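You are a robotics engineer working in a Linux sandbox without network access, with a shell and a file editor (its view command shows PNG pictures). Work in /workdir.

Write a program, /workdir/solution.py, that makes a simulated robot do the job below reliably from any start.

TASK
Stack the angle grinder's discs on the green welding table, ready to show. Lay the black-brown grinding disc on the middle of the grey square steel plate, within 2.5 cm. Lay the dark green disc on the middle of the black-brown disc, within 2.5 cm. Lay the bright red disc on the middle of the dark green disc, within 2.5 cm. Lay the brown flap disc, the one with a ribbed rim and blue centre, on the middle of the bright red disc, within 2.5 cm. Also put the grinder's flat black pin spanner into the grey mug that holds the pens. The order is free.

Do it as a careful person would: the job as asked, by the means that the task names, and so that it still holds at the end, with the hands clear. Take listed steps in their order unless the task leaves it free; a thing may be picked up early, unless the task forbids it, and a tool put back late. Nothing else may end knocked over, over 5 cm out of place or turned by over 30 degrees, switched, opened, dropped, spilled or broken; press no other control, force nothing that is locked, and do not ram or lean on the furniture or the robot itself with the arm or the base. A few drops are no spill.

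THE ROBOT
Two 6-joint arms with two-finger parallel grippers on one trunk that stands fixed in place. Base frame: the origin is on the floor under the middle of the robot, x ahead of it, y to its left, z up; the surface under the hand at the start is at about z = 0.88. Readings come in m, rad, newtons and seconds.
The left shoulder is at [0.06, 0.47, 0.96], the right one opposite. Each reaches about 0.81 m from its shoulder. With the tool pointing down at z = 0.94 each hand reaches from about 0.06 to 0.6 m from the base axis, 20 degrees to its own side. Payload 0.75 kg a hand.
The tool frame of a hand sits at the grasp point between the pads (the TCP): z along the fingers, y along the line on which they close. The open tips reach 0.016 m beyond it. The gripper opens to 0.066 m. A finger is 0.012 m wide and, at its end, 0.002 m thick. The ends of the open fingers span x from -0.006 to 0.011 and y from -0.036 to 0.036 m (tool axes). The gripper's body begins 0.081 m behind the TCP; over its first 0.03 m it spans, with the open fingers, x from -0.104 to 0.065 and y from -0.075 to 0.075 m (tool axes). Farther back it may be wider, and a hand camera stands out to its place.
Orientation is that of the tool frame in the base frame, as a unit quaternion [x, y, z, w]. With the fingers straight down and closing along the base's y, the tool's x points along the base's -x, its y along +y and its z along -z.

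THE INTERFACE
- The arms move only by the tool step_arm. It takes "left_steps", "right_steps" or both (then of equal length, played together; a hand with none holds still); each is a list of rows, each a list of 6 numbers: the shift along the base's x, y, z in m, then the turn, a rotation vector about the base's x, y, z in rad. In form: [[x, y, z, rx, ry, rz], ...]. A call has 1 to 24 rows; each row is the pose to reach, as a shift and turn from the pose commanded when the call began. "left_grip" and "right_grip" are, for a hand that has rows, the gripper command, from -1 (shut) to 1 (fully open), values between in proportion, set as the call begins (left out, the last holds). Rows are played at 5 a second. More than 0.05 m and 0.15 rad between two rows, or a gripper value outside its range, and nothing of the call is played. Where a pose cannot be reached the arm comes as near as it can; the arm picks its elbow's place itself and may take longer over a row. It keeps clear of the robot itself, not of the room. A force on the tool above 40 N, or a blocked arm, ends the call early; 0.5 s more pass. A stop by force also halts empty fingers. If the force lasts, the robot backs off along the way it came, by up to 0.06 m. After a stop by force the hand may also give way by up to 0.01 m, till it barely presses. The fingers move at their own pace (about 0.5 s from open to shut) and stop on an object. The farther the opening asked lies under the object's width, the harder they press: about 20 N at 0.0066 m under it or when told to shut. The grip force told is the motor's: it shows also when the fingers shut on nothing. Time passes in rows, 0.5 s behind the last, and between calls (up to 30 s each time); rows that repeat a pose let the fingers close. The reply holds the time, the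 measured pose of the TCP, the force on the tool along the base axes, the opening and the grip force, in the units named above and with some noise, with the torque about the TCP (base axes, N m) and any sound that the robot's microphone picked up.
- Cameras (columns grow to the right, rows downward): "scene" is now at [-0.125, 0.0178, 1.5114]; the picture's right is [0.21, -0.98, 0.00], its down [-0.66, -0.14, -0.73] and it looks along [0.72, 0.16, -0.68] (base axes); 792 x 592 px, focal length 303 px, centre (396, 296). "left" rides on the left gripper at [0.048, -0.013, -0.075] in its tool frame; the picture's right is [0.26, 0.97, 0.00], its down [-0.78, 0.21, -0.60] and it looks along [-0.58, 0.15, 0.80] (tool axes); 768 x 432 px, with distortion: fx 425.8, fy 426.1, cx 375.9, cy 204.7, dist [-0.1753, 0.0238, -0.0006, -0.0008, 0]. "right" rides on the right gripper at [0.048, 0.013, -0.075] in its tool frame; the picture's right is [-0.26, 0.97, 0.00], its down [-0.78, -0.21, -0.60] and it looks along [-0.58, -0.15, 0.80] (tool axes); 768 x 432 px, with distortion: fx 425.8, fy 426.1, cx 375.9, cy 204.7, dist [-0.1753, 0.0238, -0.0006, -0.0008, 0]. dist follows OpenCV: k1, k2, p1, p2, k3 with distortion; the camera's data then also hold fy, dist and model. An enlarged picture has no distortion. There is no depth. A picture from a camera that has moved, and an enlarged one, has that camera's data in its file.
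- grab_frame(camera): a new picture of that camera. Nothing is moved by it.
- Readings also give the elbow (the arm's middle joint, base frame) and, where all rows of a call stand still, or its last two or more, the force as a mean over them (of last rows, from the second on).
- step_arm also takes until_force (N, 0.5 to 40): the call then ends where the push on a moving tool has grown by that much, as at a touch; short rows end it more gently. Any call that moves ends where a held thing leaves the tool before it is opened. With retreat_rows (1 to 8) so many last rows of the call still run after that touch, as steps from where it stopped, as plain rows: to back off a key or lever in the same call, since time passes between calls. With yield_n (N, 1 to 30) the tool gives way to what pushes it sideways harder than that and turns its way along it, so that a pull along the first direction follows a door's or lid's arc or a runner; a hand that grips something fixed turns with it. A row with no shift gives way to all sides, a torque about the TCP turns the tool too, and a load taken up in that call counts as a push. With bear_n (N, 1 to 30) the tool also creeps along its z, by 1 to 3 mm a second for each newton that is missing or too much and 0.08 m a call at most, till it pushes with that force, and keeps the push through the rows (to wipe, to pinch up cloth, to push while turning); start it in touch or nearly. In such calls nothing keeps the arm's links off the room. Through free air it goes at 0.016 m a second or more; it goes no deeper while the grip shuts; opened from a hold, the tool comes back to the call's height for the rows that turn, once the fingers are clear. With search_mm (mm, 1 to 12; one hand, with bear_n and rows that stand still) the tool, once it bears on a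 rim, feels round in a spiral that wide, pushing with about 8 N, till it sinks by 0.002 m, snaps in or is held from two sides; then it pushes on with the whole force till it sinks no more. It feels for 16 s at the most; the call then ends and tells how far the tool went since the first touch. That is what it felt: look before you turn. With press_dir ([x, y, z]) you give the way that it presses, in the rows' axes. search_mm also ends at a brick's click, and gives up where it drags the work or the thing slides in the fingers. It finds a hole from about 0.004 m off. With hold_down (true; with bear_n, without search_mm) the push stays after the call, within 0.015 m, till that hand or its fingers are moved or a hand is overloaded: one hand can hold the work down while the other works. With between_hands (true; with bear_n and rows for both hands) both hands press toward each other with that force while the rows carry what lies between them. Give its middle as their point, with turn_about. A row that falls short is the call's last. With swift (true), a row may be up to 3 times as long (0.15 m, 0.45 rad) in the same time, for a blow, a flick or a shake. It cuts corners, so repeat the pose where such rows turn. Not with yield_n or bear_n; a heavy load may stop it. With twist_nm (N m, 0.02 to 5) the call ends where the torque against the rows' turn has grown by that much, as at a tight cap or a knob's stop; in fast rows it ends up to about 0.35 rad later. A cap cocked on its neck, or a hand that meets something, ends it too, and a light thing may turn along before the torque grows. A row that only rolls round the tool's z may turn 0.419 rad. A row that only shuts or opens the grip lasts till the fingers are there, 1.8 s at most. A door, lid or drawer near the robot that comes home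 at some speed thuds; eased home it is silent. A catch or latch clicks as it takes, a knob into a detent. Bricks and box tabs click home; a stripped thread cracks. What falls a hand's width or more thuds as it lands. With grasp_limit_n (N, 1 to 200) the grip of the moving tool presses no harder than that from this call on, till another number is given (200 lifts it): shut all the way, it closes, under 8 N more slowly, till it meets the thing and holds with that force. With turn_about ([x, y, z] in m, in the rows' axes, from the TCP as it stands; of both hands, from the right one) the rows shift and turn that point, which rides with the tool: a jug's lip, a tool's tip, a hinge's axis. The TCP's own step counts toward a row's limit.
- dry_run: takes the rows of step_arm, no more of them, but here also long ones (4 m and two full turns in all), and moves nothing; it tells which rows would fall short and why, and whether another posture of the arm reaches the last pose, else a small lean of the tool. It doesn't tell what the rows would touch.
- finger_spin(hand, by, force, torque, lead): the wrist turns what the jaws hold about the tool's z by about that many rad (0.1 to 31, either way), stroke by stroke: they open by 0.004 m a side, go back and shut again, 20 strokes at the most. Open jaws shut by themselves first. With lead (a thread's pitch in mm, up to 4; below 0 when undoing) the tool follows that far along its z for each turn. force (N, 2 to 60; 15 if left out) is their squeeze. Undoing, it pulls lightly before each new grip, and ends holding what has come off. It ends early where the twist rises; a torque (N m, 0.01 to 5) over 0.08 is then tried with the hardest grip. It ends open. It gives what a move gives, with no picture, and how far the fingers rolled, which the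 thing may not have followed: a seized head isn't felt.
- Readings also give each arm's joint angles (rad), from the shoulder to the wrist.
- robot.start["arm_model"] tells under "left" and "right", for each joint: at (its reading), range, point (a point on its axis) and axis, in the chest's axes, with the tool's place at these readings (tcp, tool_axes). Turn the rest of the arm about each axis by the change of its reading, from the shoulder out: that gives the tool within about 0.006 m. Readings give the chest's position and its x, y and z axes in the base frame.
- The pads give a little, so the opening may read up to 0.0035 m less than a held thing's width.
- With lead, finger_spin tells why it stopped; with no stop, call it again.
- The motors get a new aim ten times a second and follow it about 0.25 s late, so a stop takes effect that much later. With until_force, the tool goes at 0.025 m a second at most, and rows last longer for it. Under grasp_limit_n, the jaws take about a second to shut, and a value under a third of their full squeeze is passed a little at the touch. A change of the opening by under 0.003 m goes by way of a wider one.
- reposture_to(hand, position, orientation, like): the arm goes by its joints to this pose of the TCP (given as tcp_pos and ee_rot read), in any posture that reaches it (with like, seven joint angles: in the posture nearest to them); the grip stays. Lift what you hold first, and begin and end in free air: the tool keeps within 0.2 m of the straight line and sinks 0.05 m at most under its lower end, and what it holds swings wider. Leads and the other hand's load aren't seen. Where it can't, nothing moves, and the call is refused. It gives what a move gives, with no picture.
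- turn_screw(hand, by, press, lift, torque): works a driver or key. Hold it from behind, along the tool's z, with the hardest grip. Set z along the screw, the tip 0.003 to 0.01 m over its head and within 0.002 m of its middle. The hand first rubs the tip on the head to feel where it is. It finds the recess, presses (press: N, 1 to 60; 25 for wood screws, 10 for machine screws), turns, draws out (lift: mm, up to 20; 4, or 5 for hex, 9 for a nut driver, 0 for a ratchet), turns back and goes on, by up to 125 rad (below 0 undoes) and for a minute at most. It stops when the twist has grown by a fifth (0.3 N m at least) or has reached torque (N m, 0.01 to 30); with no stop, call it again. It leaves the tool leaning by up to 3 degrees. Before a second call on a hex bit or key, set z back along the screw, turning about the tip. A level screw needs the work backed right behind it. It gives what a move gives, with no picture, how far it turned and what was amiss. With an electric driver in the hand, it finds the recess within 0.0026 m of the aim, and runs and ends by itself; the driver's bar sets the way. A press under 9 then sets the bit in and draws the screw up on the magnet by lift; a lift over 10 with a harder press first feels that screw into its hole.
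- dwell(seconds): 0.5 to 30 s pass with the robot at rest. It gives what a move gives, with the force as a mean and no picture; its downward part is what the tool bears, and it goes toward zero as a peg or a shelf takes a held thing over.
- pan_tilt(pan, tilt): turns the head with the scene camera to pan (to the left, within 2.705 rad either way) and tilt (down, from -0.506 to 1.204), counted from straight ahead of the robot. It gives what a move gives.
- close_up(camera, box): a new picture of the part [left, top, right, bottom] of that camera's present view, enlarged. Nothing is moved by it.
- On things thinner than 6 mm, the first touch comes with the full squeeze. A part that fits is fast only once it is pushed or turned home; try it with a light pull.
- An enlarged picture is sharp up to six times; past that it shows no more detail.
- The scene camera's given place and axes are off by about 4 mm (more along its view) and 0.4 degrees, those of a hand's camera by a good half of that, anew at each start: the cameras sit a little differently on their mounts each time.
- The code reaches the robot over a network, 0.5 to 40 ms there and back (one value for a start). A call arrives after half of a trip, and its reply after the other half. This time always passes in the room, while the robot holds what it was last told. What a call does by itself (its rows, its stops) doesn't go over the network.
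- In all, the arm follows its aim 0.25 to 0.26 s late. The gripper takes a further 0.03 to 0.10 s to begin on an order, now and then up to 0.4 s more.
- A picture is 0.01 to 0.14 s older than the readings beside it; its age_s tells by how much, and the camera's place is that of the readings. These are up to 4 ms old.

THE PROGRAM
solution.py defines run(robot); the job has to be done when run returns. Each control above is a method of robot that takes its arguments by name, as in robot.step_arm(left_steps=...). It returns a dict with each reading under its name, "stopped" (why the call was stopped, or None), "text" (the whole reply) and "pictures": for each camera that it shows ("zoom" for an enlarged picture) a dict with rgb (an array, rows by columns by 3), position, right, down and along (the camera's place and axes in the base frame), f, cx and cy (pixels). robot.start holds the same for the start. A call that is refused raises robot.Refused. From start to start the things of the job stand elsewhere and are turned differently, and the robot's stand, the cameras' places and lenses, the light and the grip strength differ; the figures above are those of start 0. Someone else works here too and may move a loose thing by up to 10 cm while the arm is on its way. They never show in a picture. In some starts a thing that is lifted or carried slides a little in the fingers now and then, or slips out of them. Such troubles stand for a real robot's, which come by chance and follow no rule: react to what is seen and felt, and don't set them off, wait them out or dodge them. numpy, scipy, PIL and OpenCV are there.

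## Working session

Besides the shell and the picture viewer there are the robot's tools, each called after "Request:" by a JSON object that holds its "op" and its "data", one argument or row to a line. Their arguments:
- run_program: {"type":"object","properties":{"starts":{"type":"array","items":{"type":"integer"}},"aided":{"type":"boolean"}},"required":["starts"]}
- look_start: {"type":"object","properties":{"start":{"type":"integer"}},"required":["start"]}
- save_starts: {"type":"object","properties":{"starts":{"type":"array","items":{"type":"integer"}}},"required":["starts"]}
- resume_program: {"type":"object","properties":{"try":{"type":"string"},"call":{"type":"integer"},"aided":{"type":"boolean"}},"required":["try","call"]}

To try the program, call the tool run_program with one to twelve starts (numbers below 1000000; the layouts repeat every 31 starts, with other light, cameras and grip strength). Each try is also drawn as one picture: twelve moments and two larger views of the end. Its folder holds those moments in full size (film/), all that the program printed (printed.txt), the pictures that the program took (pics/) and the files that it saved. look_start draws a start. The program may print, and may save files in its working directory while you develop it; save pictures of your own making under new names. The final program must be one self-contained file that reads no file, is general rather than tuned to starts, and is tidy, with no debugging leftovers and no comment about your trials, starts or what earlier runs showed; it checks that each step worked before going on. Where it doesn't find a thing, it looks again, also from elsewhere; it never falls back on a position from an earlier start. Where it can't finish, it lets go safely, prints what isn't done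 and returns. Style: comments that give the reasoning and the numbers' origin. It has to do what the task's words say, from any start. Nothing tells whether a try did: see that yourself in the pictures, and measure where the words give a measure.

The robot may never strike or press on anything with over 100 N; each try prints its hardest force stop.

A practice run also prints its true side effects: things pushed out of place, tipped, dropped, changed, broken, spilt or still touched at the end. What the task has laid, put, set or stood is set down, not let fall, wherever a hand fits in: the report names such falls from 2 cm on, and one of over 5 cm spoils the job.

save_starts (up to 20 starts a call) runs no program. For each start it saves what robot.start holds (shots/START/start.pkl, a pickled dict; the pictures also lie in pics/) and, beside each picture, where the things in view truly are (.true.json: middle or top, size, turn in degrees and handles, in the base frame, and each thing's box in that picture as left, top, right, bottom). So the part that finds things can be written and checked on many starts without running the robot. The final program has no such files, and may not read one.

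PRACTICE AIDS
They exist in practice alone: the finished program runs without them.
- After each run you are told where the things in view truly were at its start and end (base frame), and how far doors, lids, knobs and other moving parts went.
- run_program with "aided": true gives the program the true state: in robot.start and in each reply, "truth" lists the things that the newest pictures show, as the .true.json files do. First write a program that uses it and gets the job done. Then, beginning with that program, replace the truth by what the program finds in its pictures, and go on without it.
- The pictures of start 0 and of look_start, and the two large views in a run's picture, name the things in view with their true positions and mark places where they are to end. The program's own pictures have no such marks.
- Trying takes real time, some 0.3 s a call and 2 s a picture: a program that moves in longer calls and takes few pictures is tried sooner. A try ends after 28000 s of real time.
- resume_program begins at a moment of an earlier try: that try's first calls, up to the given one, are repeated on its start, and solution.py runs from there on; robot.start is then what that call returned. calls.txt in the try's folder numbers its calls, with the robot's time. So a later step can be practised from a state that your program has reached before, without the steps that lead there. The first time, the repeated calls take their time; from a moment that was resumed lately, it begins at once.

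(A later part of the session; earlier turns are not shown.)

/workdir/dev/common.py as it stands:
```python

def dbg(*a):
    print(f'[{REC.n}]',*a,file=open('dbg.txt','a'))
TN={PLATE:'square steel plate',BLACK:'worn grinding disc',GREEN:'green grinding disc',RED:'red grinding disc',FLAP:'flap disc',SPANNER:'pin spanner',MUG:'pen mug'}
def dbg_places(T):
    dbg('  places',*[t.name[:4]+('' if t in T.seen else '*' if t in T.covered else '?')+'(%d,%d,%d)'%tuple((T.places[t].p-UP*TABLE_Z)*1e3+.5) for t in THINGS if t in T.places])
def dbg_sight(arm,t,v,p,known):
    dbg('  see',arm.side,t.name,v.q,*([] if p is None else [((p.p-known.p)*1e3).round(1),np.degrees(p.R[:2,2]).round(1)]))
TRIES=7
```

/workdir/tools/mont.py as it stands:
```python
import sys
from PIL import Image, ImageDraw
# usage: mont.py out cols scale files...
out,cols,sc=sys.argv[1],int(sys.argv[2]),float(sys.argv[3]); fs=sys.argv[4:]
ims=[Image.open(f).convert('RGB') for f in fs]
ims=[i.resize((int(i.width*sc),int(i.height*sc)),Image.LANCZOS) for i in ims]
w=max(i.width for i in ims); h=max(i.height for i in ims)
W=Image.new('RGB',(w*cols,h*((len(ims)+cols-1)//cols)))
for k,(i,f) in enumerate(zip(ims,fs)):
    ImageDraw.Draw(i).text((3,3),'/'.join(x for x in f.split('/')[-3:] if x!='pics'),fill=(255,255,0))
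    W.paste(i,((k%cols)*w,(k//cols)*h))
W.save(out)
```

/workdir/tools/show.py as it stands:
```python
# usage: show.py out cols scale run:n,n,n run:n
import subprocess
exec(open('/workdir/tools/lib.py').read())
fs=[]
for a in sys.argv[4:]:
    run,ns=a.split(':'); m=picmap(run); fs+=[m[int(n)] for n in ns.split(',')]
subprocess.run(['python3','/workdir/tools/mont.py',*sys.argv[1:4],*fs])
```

```bash
cd /workdir; cat > tools/sum.sh <<'E'
#!/bin/sh
for r in "$@"; do echo "== $r"; grep -E "STEP|TROUBLE|carry|flap [0-9i]|push|rim hid|still|in hand|touch" runs/$r/dbg.txt | cut -c1-${W:-125}; done
E
chmod +x tools/sum.sh; tools/sum.sh 020_start1 020_start11 020_start12
```

```text
== 020_start1
[22] STEP black-brown disc 1
[22]  carry black-brown disc left cost 2.3 [0.432  0.0012 0.891 ] leans 0.28 0.38 reach 0.531
[32]   touch black-brown disc lean 0.28 0.3
[47] STEP dark green disc 1
[47]  carry dark green disc left cost 2.2 [0.4316 0.0026 0.896 ] leans 0.28 0.38 reach 0.531
[58]   touch dark green disc lean 0.28 -0.1
[74] STEP red disc 1
[74]  carry red disc right cost 2.4 [0.4318 0.0023 0.902 ] leans 0.28 0.38 reach 0.536
[86]   touch red disc lean 0.28 -0.1
[103] STEP flap disc 1
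[103]  flap 0.9 [ 0.3102  0.1558  0.891  -1.5708  0.49    0.73  ] 0.7 [ 0.4313  0.0031  0.913  -1.5708  0.61    0.61  ]
[111]   touch flap left lean 0.49 0.1
[119]   touch flap right lean 0.73 -0.7
[147] STEP pin spanner 1
[149]   rim hidden 0.004642575810304916
[160]   touch pin spanner lean 0.79 0.2
[165]   in hand [0.95, 0.95, 0.95, 0.95, 0.48, 0.47] [ 1.  -2.2  1.7] [0.7 0.6 0.9]
[169]   still 0.84
[173]   still 0.74
[184]   rim hidden 0.03183480555637657
[188] STEP pin spanner 2
[190]   rim hidden 0.03183480555637657
[191]  carry pin spanner left cost 2.0 [0.34  0.12  0.883] leans 0.10 0.10 reach 0.478
[193] TROUBLE the pin spanner is not where it was
[197] STEP pin spanner 3
[199]   rim hidden 0.032498030672134415
[200]  carry pin spanner left cost 2.3 [0.36  0.16  0.883] leans 0.10 0.10 reach 0.460
[205] TROUBLE the pin spanner is not where it was
[212] STEP pin spanner 4
[214]   rim hidden 0.03183480555637657
[215]  carry pin spanner left cost 3.3 [0.28  0.1   0.883] leans 0.10 0.10 reach 0.465
[217] TROUBLE the pin spanner is not where it was
[221] STEP pin spanner 5
[223]   rim hidden 0.032498030672134415
[224]  carry pin spanner left cost 2.8 [0.34  0.12  0.883] leans 0.10 0.10 reach 0.478
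[235]   touch pin spanner lean 0.10 -5.0
[236] TROUBLE the pin spanner is not between the fingers
[243] STEP pin spanner 6
[245]   rim hidden 0.03183480555637657
[246]  carry pin spanner left cost 3.2 [0.28  0.1   0.883] leans 0.19 0.19 reach 0.477
[248] TROUBLE the pin spanner is not where it was
[252] STEP pin spanner 7
[254]   rim hidden 0.032498030672134415
[255]  carry pin spanner left cost 2.6 [0.36  0.16  0.883] leans 0.19 0.19 reach 0.467
[257] TROUBLE the pin spanner is not where it was
== 020_start11
[22] STEP black-brown disc 1
[22]  carry black-brown disc left cost 0.0 [0.3   0.14  0.885] leans 0.10 0.10 reach 0.411
[32]   touch black-brown disc lean 0.10 0.3
[45] STEP black-brown disc 2
[45]  carry black-brown disc right cost 18.7 [ 0.4299 -0.1047  0.891 ] leans 0.48 0.48 reach 0.442
[60]   touch black-brown disc lean 0.48 -0.5
[62] TROUBLE a move was stopped: stopped in row 5 (right hand): the held thing left the tool; the commanded pose is now the m
[68] STEP black-brown disc 3
[68]  carry black-brown disc right cost 19.3 [ 0.4298 -0.1046  0.891 ] leans 0.48 0.48 reach 0.437
[79]   touch black-brown disc lean 0.48 -0.8
[81] TROUBLE a move was stopped: stopped in row 4 (right hand): the held thing left the tool; the commanded pose is now the m
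[87] STEP black-brown disc 4
[87]  carry black-brown disc right cost 19.3 [ 0.4298 -0.1046  0.891 ] leans 0.48 0.48 reach 0.442
[101]   touch black-brown disc lean 0.48 -0.7
[103] TROUBLE a move was stopped: stopped in row 4 (right hand): the held thing left the tool; the commanded pose is now the 
[109] STEP black-brown disc 5
[109]  carry black-brown disc right cost 19.5 [ 0.4298 -0.1047  0.891 ] leans 0.48 0.48 reach 0.442
[120]   touch black-brown disc lean 0.48 0.2
[122] TROUBLE a move was stopped: stopped in row 4 (right hand): the held thing left the tool; the commanded pose is now the 
[128] STEP black-brown disc 6
[128]  carry black-brown disc right cost 19.1 [ 0.4298 -0.1047  0.891 ] leans 0.48 0.48 reach 0.435
[140]   touch black-brown disc lean 0.48 -0.6
[141] TROUBLE the black-brown disc is not between the fingers
[147] STEP black-brown disc 7
[147]  carry black-brown disc right cost 19.0 [ 0.4298 -0.1046  0.891 ] leans 0.48 0.48 reach 0.456
[158]   touch black-brown disc lean 0.48 -0.5
[160] TROUBLE a move was stopped: stopped in row 5 (right hand): the held thing left the tool; the commanded pose is now the 
[166] STEP pin spanner 1
[169]   rim hidden 0.003979350694547071
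[171] TROUBLE no hand can take the spanner where it lies
[173] STEP pin spanner 2
[176]   rim hidden 0.011274826967883369
[178] TROUBLE no hand can take the spanner where it lies
[180] STEP pin spanner 3
[183]   rim hidden 0.009285151620609833
[185] TROUBLE no hand can take the spanner where it lies
[187] STEP pin spanner 4
[190]   rim hidden 0.009285151620609833
[192] TROUBLE no hand can take the spanner where it lies
[194] STEP pin spanner 5
[197]   rim hidden 0.012601277199399059
[199] TROUBLE no hand can take the spanner where it lies
[201] STEP pin spanner 6
[204]   rim hidden 0.007295476273336297
[206] TROUBLE no hand can take the spanner where it lies
[208] STEP pin spanner 7
[211]   rim hidden 0.014590952546672593
[213] TROUBLE no hand can take the spanner where it lies
== 020_start12
[22] STEP black-brown disc 1
[22]  carry black-brown disc left cost 0.8 [0.4735 0.0824 0.891 ] leans 0.28 0.28 reach 0.522
[34]   touch black-brown disc lean 0.28 -0.2
[49] STEP dark green disc 1
[49]  carry dark green disc left cost 0.8 [0.4714 0.0829 0.896 ] leans 0.28 0.28 reach 0.521
[60]   touch dark green disc lean 0.28 -0.5
[75] STEP red disc 1
[75]  carry red disc right cost 0.8 [0.34  0.02  0.886] leans 0.28 0.28 reach 0.518
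[86]   touch red disc lean 0.28 -1.1
[103] STEP red disc 2
[103]  carry red disc left cost 0.9 [0.4707 0.0827 0.902 ] leans 0.28 0.28 reach 0.522
[115]   touch red disc lean 0.28 -0.8
[129] STEP flap disc 1
[129]  flap 1.7 [ 0.3366  0.1786  0.891  -1.9199  0.49    0.73  ] 2.2 [ 0.4702  0.0797  0.913  -1.8326  0.73    0.73  ]
[138]   touch flap left lean 0.49 -0.6
[147]   touch flap right lean 0.73 -0.8
[180] TROUBLE the flap disc has slipped from the hands
[189] STEP flap disc 2
[189]  flap 1.8 [ 0.3918  0.1447  0.891  -2.1817  0.49    0.73  ] 2.2 [ 0.4704  0.0796  0.913  -1.8326  0.73    0.73  ]
[191] TROUBLE the flap disc is not where it was
[195] STEP flap disc 3
[195]  flap 1.8 [ 0.3916  0.1448  0.891  -2.1817  0.49    0.73  ] 2.2 [ 0.4703  0.0796  0.913  -1.8326  0.73    0.73  ]
[197] TROUBLE the flap disc is not where it was
[201] STEP flap disc 4
[201]  flap 1.8 [ 0.3919  0.1447  0.891  -2.1817  0.49    0.73  ] 2.2 [ 0.4703  0.0796  0.913  -1.8326  0.73    0.73  ]
[203] TROUBLE the flap disc is not where it was
[207] STEP flap disc 5
[207]  flap 1.8 [ 0.3917  0.1447  0.891  -2.1817  0.49    0.73  ] 2.2 [ 0.4703  0.0796  0.913  -1.8326  0.73    0.73  ]
[209] TROUBLE the flap disc is not where it was
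[213] STEP flap disc 6
[213]  flap 1.8 [ 0.392   0.1447  0.891  -2.1817  0.49    0.73  ] 2.2 [ 0.4703  0.0796  0.913  -1.8326  0.73    0.73  ]
[215] TROUBLE the flap disc is not where it was
[219] STEP flap disc 7
[219]  flap 1.8 [ 0.3921  0.1447  0.891  -2.1817  0.49    0.73  ] 2.2 [ 0.4703  0.0796  0.913  -1.8326  0.73    0.73  ]
[221] TROUBLE the flap disc is not where it was
[225] STEP pin spanner 1
[227]   rim hidden 0.0026529004630313807
[238]   touch pin spanner lean 0.79 0.5
[243]   in hand [0.92, 0.92, 0.92, 0.92, 0.5, 0.49] [ 1.  -0.6  2.4] [0.  0.8 0.3]
[247]   still 0.48
[251]   still 0.61
[264]   rim hidden 0.032498030672134415
```

```bash
cd /workdir; grep -E " sq |^\[19[01]\]" runs/020_start12/dbg.txt | cut -c1-150; grep -E " sq " runs/020_start1/dbg.txt | cut -c1-150; grep -A3 -E "^\[18[67]\]" runs/020_start1/dbg.txt | cut -c1-200 | head
```

```text
[148]    sq [ 0.337  0.179  0.891 -1.92 ] depth 0.0 seat -1.7 [ 1.8 -0.4  4.7] [-1.8 -2.8 -0.1] 0.381:8 0.517:24
[149]    sq [ 0.337  0.179  0.891 -1.92 ] depth 4.5 seat 0.6 [ 2.5 -1.   4.8] [ 1.1  0.7 -0.4] 0.381:13 0.522:26
[150]    sq [ 0.337  0.179  0.891 -1.92 ] depth 3.6 seat 0.4 [ 3.1 -1.3  5.1] [ 1.9 -0.  -0.1] 0.381:3 0.522:22
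[151]    sq [ 0.337  0.179  0.905 -1.92 ] depth 3.6 seat 1.4 [-0.6 -2.8 -0.4] [ 1.  -0.4 -3.8] 0.385:10 0.523:10
[152]    sq [ 0.337  0.179  0.905 -1.92 ] depth 6.2 seat 3.7 [-0.9 -5.6 -0.3] [ 0.7  1.6 -1.9] 0.386:7 0.524:23
[153]    sq [ 0.337  0.179  0.905 -1.92 ] depth -7.0 seat -8.2 [ 1.7  6.6 -2.2] [-3.8 -8.7 -3.2] 0.383:15 0.513:23
[154]    sq [ 0.337  0.179  0.905 -1.798] depth -7.0 seat -8.5 [ 1.5  7.4 -0.7] [-1.8 -9.2 -0.7] 0.365:10 0.517:21
[155]    sq [ 0.337  0.179  0.891 -1.798] depth -7.0 seat -7.8 [2.3 7.  2.8] [-1.4 -8.1  0.2] 0.361:6 0.517:6
[156]    sq [ 0.337  0.179  0.891 -1.798] depth 0.0 seat -1.5 [1.7 0.1 3. ] [ 0.3 -2.5 -0. ] 0.364:13 0.522:23
[157]    sq [ 0.337  0.179  0.891 -1.798] depth 4.5 seat 0.4 [ 3.4 -1.4  3.1] [ 1.1 -0.1 -0.3] 0.364:12 0.525:24
[158]    sq [ 0.337  0.179  0.891 -1.798] depth 3.4 seat 0.5 [ 3.7 -1.2  3. ] [ 1.5  0.4 -0.1] 0.364:4 0.525:21
[159]    sq [ 0.337  0.179  0.905 -1.798] depth 3.4 seat 1.6 [-0.1 -2.2  0.6] [-0.2  1.1 -4.3] 0.367:11 0.527:9
[160]    sq [ 0.337  0.179  0.905 -1.798] depth 5.8 seat 4.7 [ 0.6 -5.8  1.4] [ 0.3  3.9 -0.7] 0.368:11 0.530:23
[161]    sq [ 0.337  0.179  0.905 -1.798] depth -7.0 seat -8.3 [ 1.8  7.9 -0.4] [-1.6 -8.4 -1.8] 0.365:15 0.518:25
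[162]    sq [ 0.337  0.179  0.905 -1.99 ] depth -7.0 seat -8.5 [4.  6.8 1.7] [-5.7 -7.5 -2.5] 0.394:12 0.514:24
[163]    sq [ 0.337  0.179  0.891 -1.99 ] depth -7.0 seat -8.5 [4.1 7.9 3.6] [-5.2 -6.6  0.7] 0.391:6 0.511:9
[164]    sq [ 0.337  0.179  0.891 -1.99 ] depth 0.0 seat -1.8 [0.8 0.8 3.8] [-3.  -1.5 -0.1] 0.391:4 0.518:22
[165]    sq [ 0.337  0.179  0.891 -1.99 ] depth 4.5 seat 0.3 [ 1.4 -1.   3.8] [-0.6  0.7 -0.1] 0.391:9 0.521:25
[166]    sq [ 0.337  0.179  0.891 -1.99 ] depth 3.3 seat 0.1 [ 1.3 -1.   3.8] [ 0.3 -0.4 -0.1] 0.390:7 0.519:25
[167]    sq [ 0.337  0.179  0.905 -1.99 ] depth 3.3 seat 1.1 [ 0.1 -1.4  0.2] [ 0.7  0.7 -3.4] 0.395:9 0.524:10
[168]    sq [ 0.337  0.179  0.905 -1.99 ] depth 6.0 seat 3.9 [-0.9 -5.4  0.3] [ 0.6  2.6 -0.7] 0.395:6 0.525:22
[169]    sq [ 0.337  0.179  0.905 -1.99 ] depth -7.0 seat -8.4 [3.4 6.3 0.2] [-3.6 -8.9 -2. ] 0.395:8 0.513:24
[170]    sq [ 0.337  0.179  0.905 -1.868] depth -7.0 seat -8.4 [2.1 6.5 0.4] [-1.7 -9.7  0.4] 0.376:16 0.514:21
[171]    sq [ 0.337  0.179  0.891 -1.868] depth -7.0 seat -7.7 [2.5 6.3 3.1] [-1.1 -8.7  1.1] 0.371:7 0.513:8
[172]    sq [ 0.337  0.179  0.891 -1.868] depth 0.0 seat -2.0 [1.4 0.5 3.8] [-0.2 -3.2  0. ] 0.372:11 0.518:22
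[173]    sq [ 0.337  0.179  0.891 -1.868] depth 4.5 seat 0.8 [ 2.7 -0.9  3.3] [ 1.4  1.  -0.2] 0.373:11 0.524:27
[174]    sq [ 0.337  0.179  0.891 -1.868] depth 5.3 seat 0.7 [ 2.8 -0.9  3.2] [ 1.6  1.  -0.2] 0.373:7 0.524:23
[175]    sq [ 0.337  0.179  0.905 -1.868] depth 5.3 seat 0.7 [ 1.9 -1.1 -2. ] [ 1.1  0.5 -8.8] 0.377:10 0.527:10
[176]    sq [ 0.337  0.179  0.905 -1.868] depth 6.3 seat 0.7 [ 2.1 -0.7 -1.7] [ 1.4  1.1 -6.5] 0.377:11 0.528:24
[177]    sq [ 0.337  0.179  0.916 -1.868] depth 6.1 seat 0.7 [ 2.6 -0.3 -0.1] [ 2.2  1.2 -9.8] 0.382:11 0.530:13
[178]    sq [ 0.337  0.179  0.927 -1.868] depth 5.9 seat 0.7 [ 0.3 -0.7 -1.1] [-0.2  0.8 -2.4] 0.384:12 0.532:14
[179]    sq [ 0.363  0.159  0.927 -1.861] depth 6.3 seat 0.7 [0.9 1.1 2. ] [0.7 2.6 2.2] 0.411:15 0.529:18
[180]    sq [ 0.39   0.139  0.927 -1.854] depth 6.5 seat 3.9 [-1.9 -5.1  1.2] [-0.4  2.6  2. ] 0.437:14 0.524:20
[181]    sq [ 0.39   0.139  0.924 -1.854] depth 6.5 seat 4.6 [-2.3 -6.2  0.6] [0.3 2.7 3.5] 0.436:5 0.523:9
[191]   see left flap disc (0.3, 0.31)
[191] TROUBLE the flap disc is not where it was
[120]    sq [ 0.311  0.156  0.891 -1.571] depth 0.0 seat -0.2 [ 0.6 -0.4  1.3] [-1.4 -0.9  0.2] 0.322:15 0.507:22
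[121]    sq [ 0.311  0.156  0.891 -1.571] depth 4.5 seat 0.4 [ 0.9 -0.4  0.5] [ 0.3  0.4 -0.1] 0.323:19 0.510:30
[122]    sq [ 0.311  0.156  0.891 -1.571] depth 3.4 seat 0.4 [ 1.3 -0.3  0.8] [0.9 0.6 0.3] 0.323:7 0.510:10
[123]    sq [ 0.311  0.156  0.905 -1.571] depth 3.4 seat 0.5 [ 0.4 -1.  -2. ] [ 0.3  0.1 -8.9] 0.328:11 0.513:10
[124]    sq [ 0.311  0.156  0.905 -1.571] depth 6.4 seat 0.5 [ 2.  -1.1 -1.1] [ 1.8  0.  -8.1] 0.330:17 0.514:28
[125]    sq [ 0.311  0.156  0.916 -1.571] depth 6.5 seat 0.7 [ 2.3 -1.7 -4.1] [  2.   -0.3 -12.5] 0.334:12 0.516:14
[126]    sq [ 0.311  0.156  0.927 -1.571] depth 6.7 seat 0.5 [ 1.3 -0.4 -1.9] [ 1.8  0.7 -3. ] 0.339:13 0.520:13
[127]    sq [ 0.335  0.126  0.927 -1.571] depth 6.5 seat 0.7 [0.6 1.2 2.2] [0.9 2.6 1.7] 0.367:17 0.513:18
[128]    sq [ 0.359  0.095  0.927 -1.571] depth 6.7 seat 0.6 [ 0.5 -0.5  0.3] [0.5 0.7 0.3] 0.399:19 0.504:17
[129]    sq [ 0.383  0.064  0.927 -1.571] depth 6.6 seat 0.6 [-0.7 -1.4 -0.1] [-1.2 -0.1  1. ] 0.431:18 0.499:10
[130]    sq [ 0.407  0.034  0.927 -1.571] depth 6.6 seat 0.8 [ 0.5 -1.1  0.2] [ 0.4  0.5 -0.3] 0.463:20 0.499:15
[131]    sq [ 0.431  0.003  0.927 -1.571] depth 6.8 seat 0.7 [-0.9 -1.8 -0.7] [-0.7 -0.5 -1.3] 0.495:20 0.499:8
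[132]    sq [ 0.431  0.003  0.918 -1.571] depth 6.7 seat 0.9 [ 1.6 -1.2  0.4] [1.5 0.6 6.5] 0.494:6 0.498:8
[133]    sq [ 0.431  0.003  0.915 -1.571] depth 6.7 seat 0.6 [ 0.3 -0.4  0.4] [0.5 0.8 3.6] 0.492:5 0.496:8
[134]    sq [ 0.431  0.003  0.912 -1.571] depth 6.7 seat 0.6 [ 0.7 -0.5  1.6] [0.4 0.8 2.7] 0.491:7 0.495:8
[135]    sq [ 0.431  0.003  0.909 -1.571] depth 6.7 seat 0.5 [ 0.8 -0.2  2.8] [0.8 0.9 4.2] 0.490:8 0.494:9
[136]    sq [ 0.431  0.003  0.906 -1.571] depth 6.7 seat 0.6 [ 1.4 -0.3  1.8] [1.  1.  6.9] 0.490:10 0.494:9
[137]    sq [ 0.431  0.003  0.903 -1.571] depth 6.7 seat 0.8 [ 1.3 -0.5  4.4] [1.1 1.1 8.6] 0.490:11 0.493:11
[138]    sq [ 0.431  0.003  0.9   -1.571] depth 6.7 seat 0.7 [ 1.6 -0.7  7.2] [1.4 0.8 6.6] 0.489:14 0.493:12
[139]    sq [ 0.431  0.003  0.897 -1.571] depth 6.7 seat 0.8 [ 2.  -0.7  9.6] [1.8 0.9 9.3] 0.489:18 0.492:16
[187] survey {'flap ': 0.85, 'pen m': 0.5, 'pin s': 0.56}
[188]    under red disc (0.0,) None
[188]    under dark green disc (0.0,) None
[188]    under black-brown disc (22.6,) None
```

View /workdir/runs/020_start12/film.png

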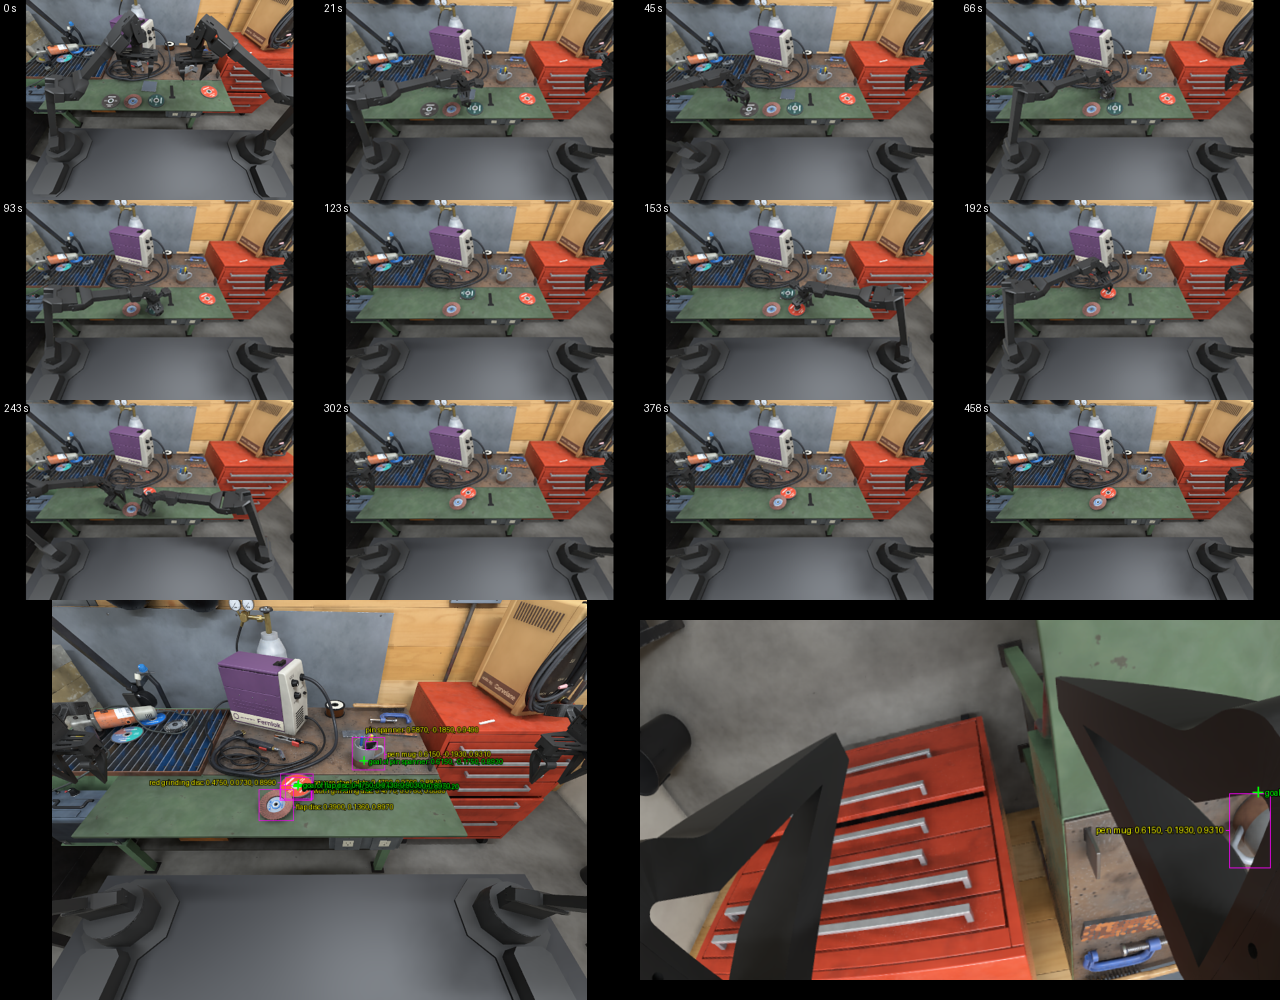

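```bash
cd /workdir; grep -E "^\[188\]   places" runs/020_start1/dbg.txt | cut -c1-200; grep -E "survey" runs/020_start9/dbg.txt | tail -3;  grep -E "survey" runs/020_start1*/dbg.txt | grep -E "\[(8|7)\]"; python3 tools/show.py /tmp/m.png 3 0.85 020_start1:187,149,184 020_start11:211,169 020_start12:191
```

```text
[188]   places stee*(432,1,6) blac*(432,3,11) dark*(432,2,16) red *(431,3,22) flap(434,2,33) pin (218,124,3) pen (567,-215,97)
[252] survey {'flap ': 0.88, 'pen m': 0.49, 'pin s': 0.58}
[264] survey {'flap ': 0.88, 'pen m': 0.49, 'pin s': 0.58}
[272] survey {'flap ': 0.88, 'pen m': 0.48, 'pin s': 0.58}
```

View /tmp/m.png

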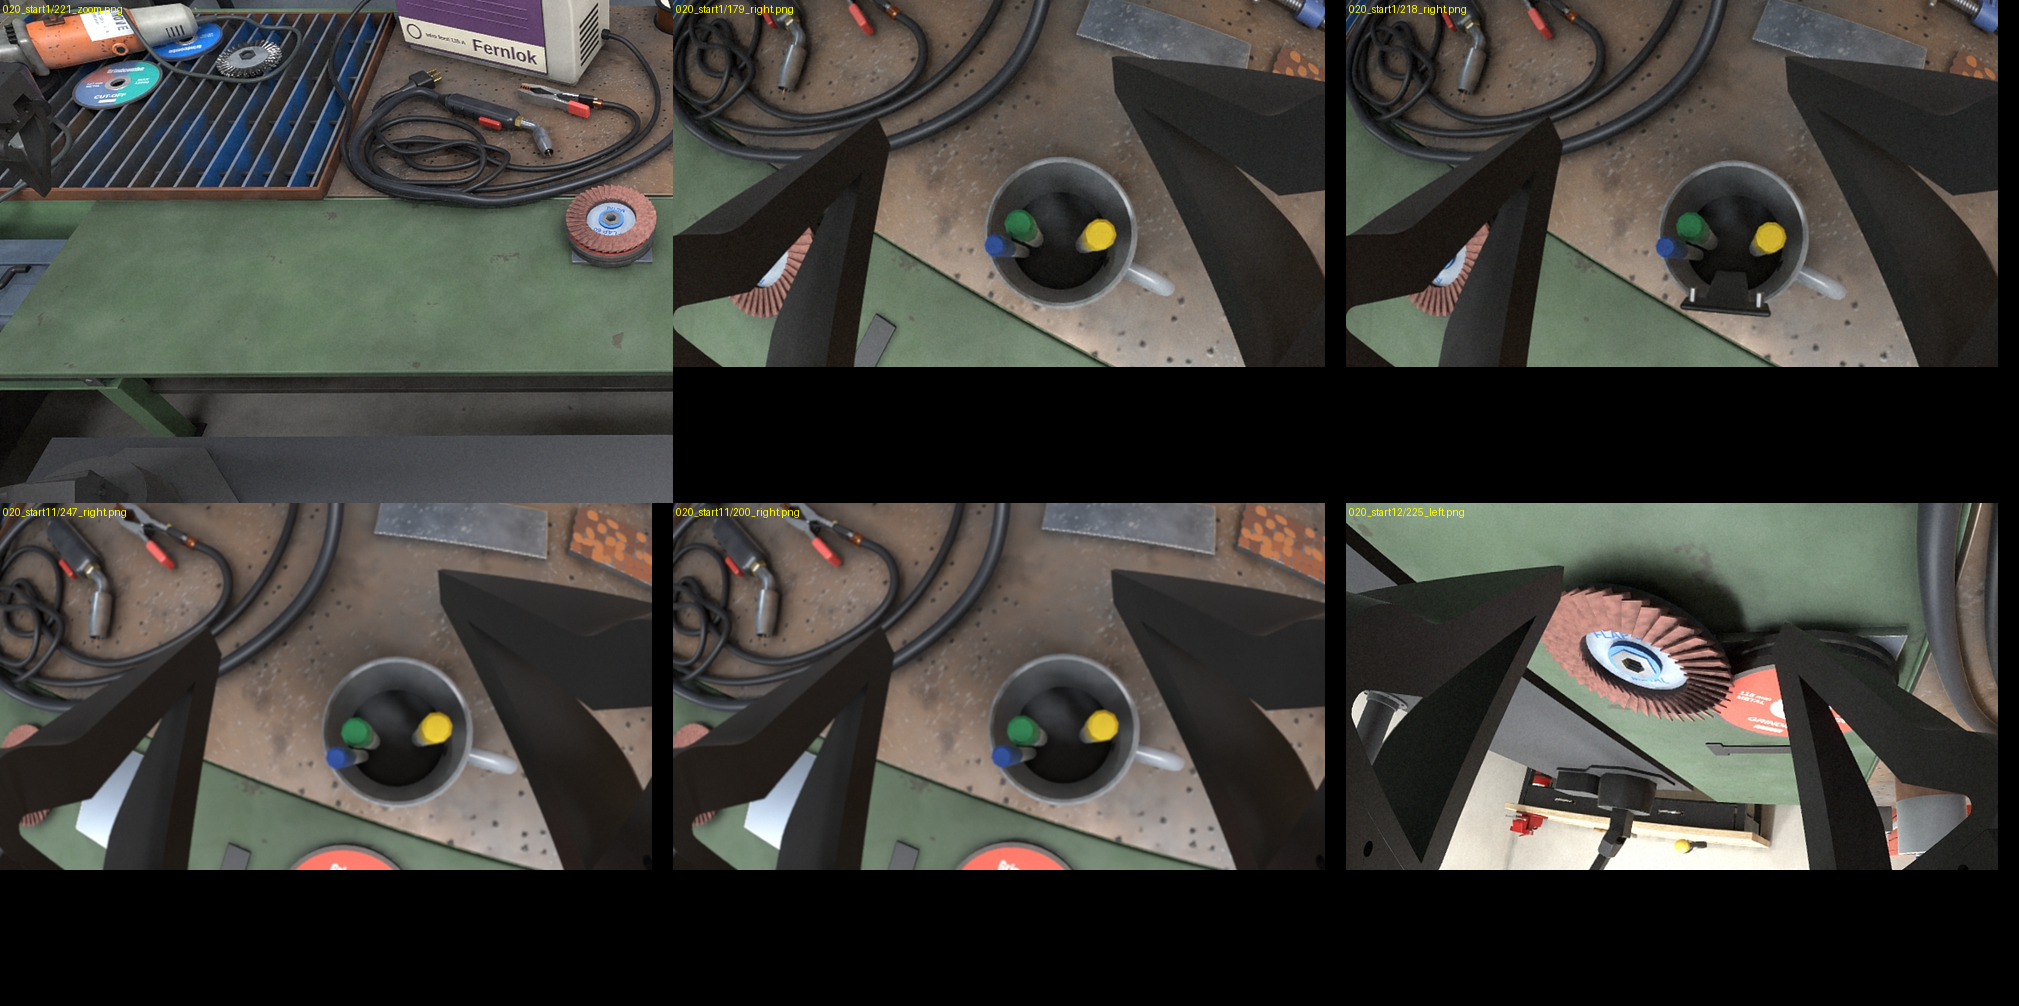

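```bash
cd /workdir && ls . src dev tools runs && wc -l src/*.py && cat build.sh && cat src/10_base.py
```

```text
.:
__pycache__
build.sh
dev
pics
runs
shots
solution.py
src
start0
tools

dev:
common.py
exp_cal.py
exp_disc.py
exp_flap.py
exp_flap2.py
exp_flap3.py
exp_flap4.py
exp_pinch.py
exp_span.py
exp_speed.py
exp_two.py
log.py

runs:
002_start0
003_start0
003_start2
004_start2
004_start4
004_start6
005_start0
006_start0
007_start4
008_start4
009_start6
010_start0
010_start16
011_start0
011_start16
012_start0
012_start16
013_start0
013_start4
014_start0
014_start4
015_start0
015_start4
016_start0
017_start0
018_start0
019_start0
019_start31
019_start35
019_start4
020_start1
020_start11
020_start12
020_start9

src:
10_base.py
20_vision.py
30_arm.py
40_table.py
50_job.py

tools:
droopfit.py
ed.py
flapfit.py
geo.py
lib.py
mont.py
patch.py
show.py
sq.py
stiff.py
sum.sh
tau.py
tips.py
  138 src/10_base.py
  292 src/20_vision.py
  300 src/30_arm.py
  127 src/40_table.py
  655 src/50_job.py
 1512 total
#!/bin/sh
cd /workdir; cat src/*.py dev/common.py $1 dev/log.py > solution.py; python3 -m py_compile solution.py
from collections import Counter, namedtuple
from dataclasses import dataclass
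from itertools import product

import cv2
import numpy as np
from scipy.optimize import least_squares
from scipy.spatial.transform import Rotation

TABLE_Z = 0.88
UP = np.array([0.0, 0.0, 1.0])
FINGERS_DOWN = np.diag([-1.0, 1.0, -1.0])


# ---------------------------------------------------------------- geometry

def unit(v):
    v = np.asarray(v, float)
    return v / np.linalg.norm(v, axis=-1, keepdims=True)


def turn(vector):
    return Rotation.from_rotvec(vector).as_matrix()


def turn_vector(matrix):
    return Rotation.from_matrix(matrix).as_rotvec()


def swing(a, b):
    """Rotation vector of the shortest turn from direction a to direction b."""
    axis = np.cross(a, b)
    size = np.linalg.norm(axis)
    return axis / max(size, 1e-12) * np.arctan2(size, np.dot(a, b))


def wrap(angle):
    return (angle + np.pi) % (2 * np.pi) - np.pi


def heading(angle):
    """Level unit vector(s) at this angle from the x axis."""
    angle = np.asarray(angle, float)
    return np.stack([np.cos(angle), np.sin(angle), 0 * angle], axis=-1)


def bearing(v):
    return np.arctan2(v[1], v[0])


def apart(a, b):
    """Distance seen from above."""
    return float(np.hypot(a[0] - b[0], a[1] - b[1]))


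class Pose:
    """A place p and axes R (as columns). Calling it maps points out of its frame."""

    def __init__(self, p, R=None):
        self.p = np.array(p, float)
        self.R = np.eye(3) if R is None else np.array(R, float)

    def __call__(self, points):
        return np.asarray(points, float) @ self.R.T + self.p

    def __mul__(self, other):
        return Pose(self(other.p), self.R @ other.R)

    def inverse(self):
        return Pose(-self.p @ self.R, self.R.T)

    def shifted(self, by):
        return Pose(self.p + by, self.R)


def tool_axes(yaw, lean=(0, 0, 0)):
    """Fingers down, turned by yaw about the vertical, then leaned by a rotation vector."""
    return turn(lean) @ turn(UP * yaw) @ FINGERS_DOWN


def split(pose):
    """A tool pose as place, yaw and lean."""
    lean = swing(-UP, pose.R[:, 2])
    return np.r_[pose.p, bearing(-(turn(-lean) @ pose.R)[:, 0]), lean]


def blend(a, b, share):
    """The tool pose part of the way from a to b."""
    return Pose(a.p + share * (b.p - a.p), turn(share * turn_vector(b.R @ a.R.T)) @ a.R)


def leaning(point, place, yaw, lean):
    """The tool pose that has one of its points at a place, the fingers leaning toward yaw."""
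    R = tool_axes(yaw, heading(yaw - np.pi / 2) * lean)
    return Pose(place - R @ point, R)


class View:
    """A picture with its camera."""

    def __init__(self, picture):
        self.rgb = np.asarray(picture["rgb"], np.float32)
        axes = np.column_stack([picture["right"], picture["down"], picture["along"]])
        self.pose = Pose(picture["position"], Rotation.from_matrix(axes).as_matrix())
        self.focal = np.array([picture["f"], picture.get("fy", picture["f"])], float)
        self.centre = np.array([picture["cx"], picture["cy"]], float)
        self.dist = np.array(picture.get("dist", np.zeros(5)), float)
        self.free = np.ones(self.rgb.shape[:2], np.float32)  # 0 where the robot hides the room

    def project(self, points):
        c = self.pose.inverse()(points)
        depth = np.maximum(c[..., 2], 1e-3)
        x, y = c[..., 0] / depth, c[..., 1] / depth
        k1, k2, p1, p2, k3 = self.dist
        r2 = x * x + y * y
        gain = 1 + r2 * (k1 + r2 * (k2 + r2 * k3))
        bent = np.stack([x * gain + 2 * p1 * x * y + p2 * (r2 + 2 * x * x),
                         y * gain + 2 * p2 * x * y + p1 * (r2 + 2 * y * y)], axis=-1)
        return np.clip(bent * self.focal + self.centre, -1e4, 1e4)

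    def sample(self, image, points):
        """An image's values at a two-dimensional array of points in space; 0 outside it."""
        return cv2.remap(image, self.project(points).astype(np.float32), None, cv2.INTER_LINEAR)

    def shows(self, points):
        return self.sample(self.free, points) > 0.99

    def hide(self, corners):
        """Marks the part of the picture behind a convex body as not showing the room."""
        outline = np.vstack([np.linspace(a, b, 12) for a in corners for b in corners])
        hull = cv2.convexHull(self.project(outline).astype(np.int32))
        cv2.fillConvexPoly(self.free, hull, 0)
        cv2.polylines(self.free, [hull], True, 0, 7)

    def at_height(self, pose, z):
        """A pose slid along the line of sight to a height."""
        ray = pose.p - self.pose.p
        return pose.shifted(ray * (z - pose.p[2]) / ray[2])
```

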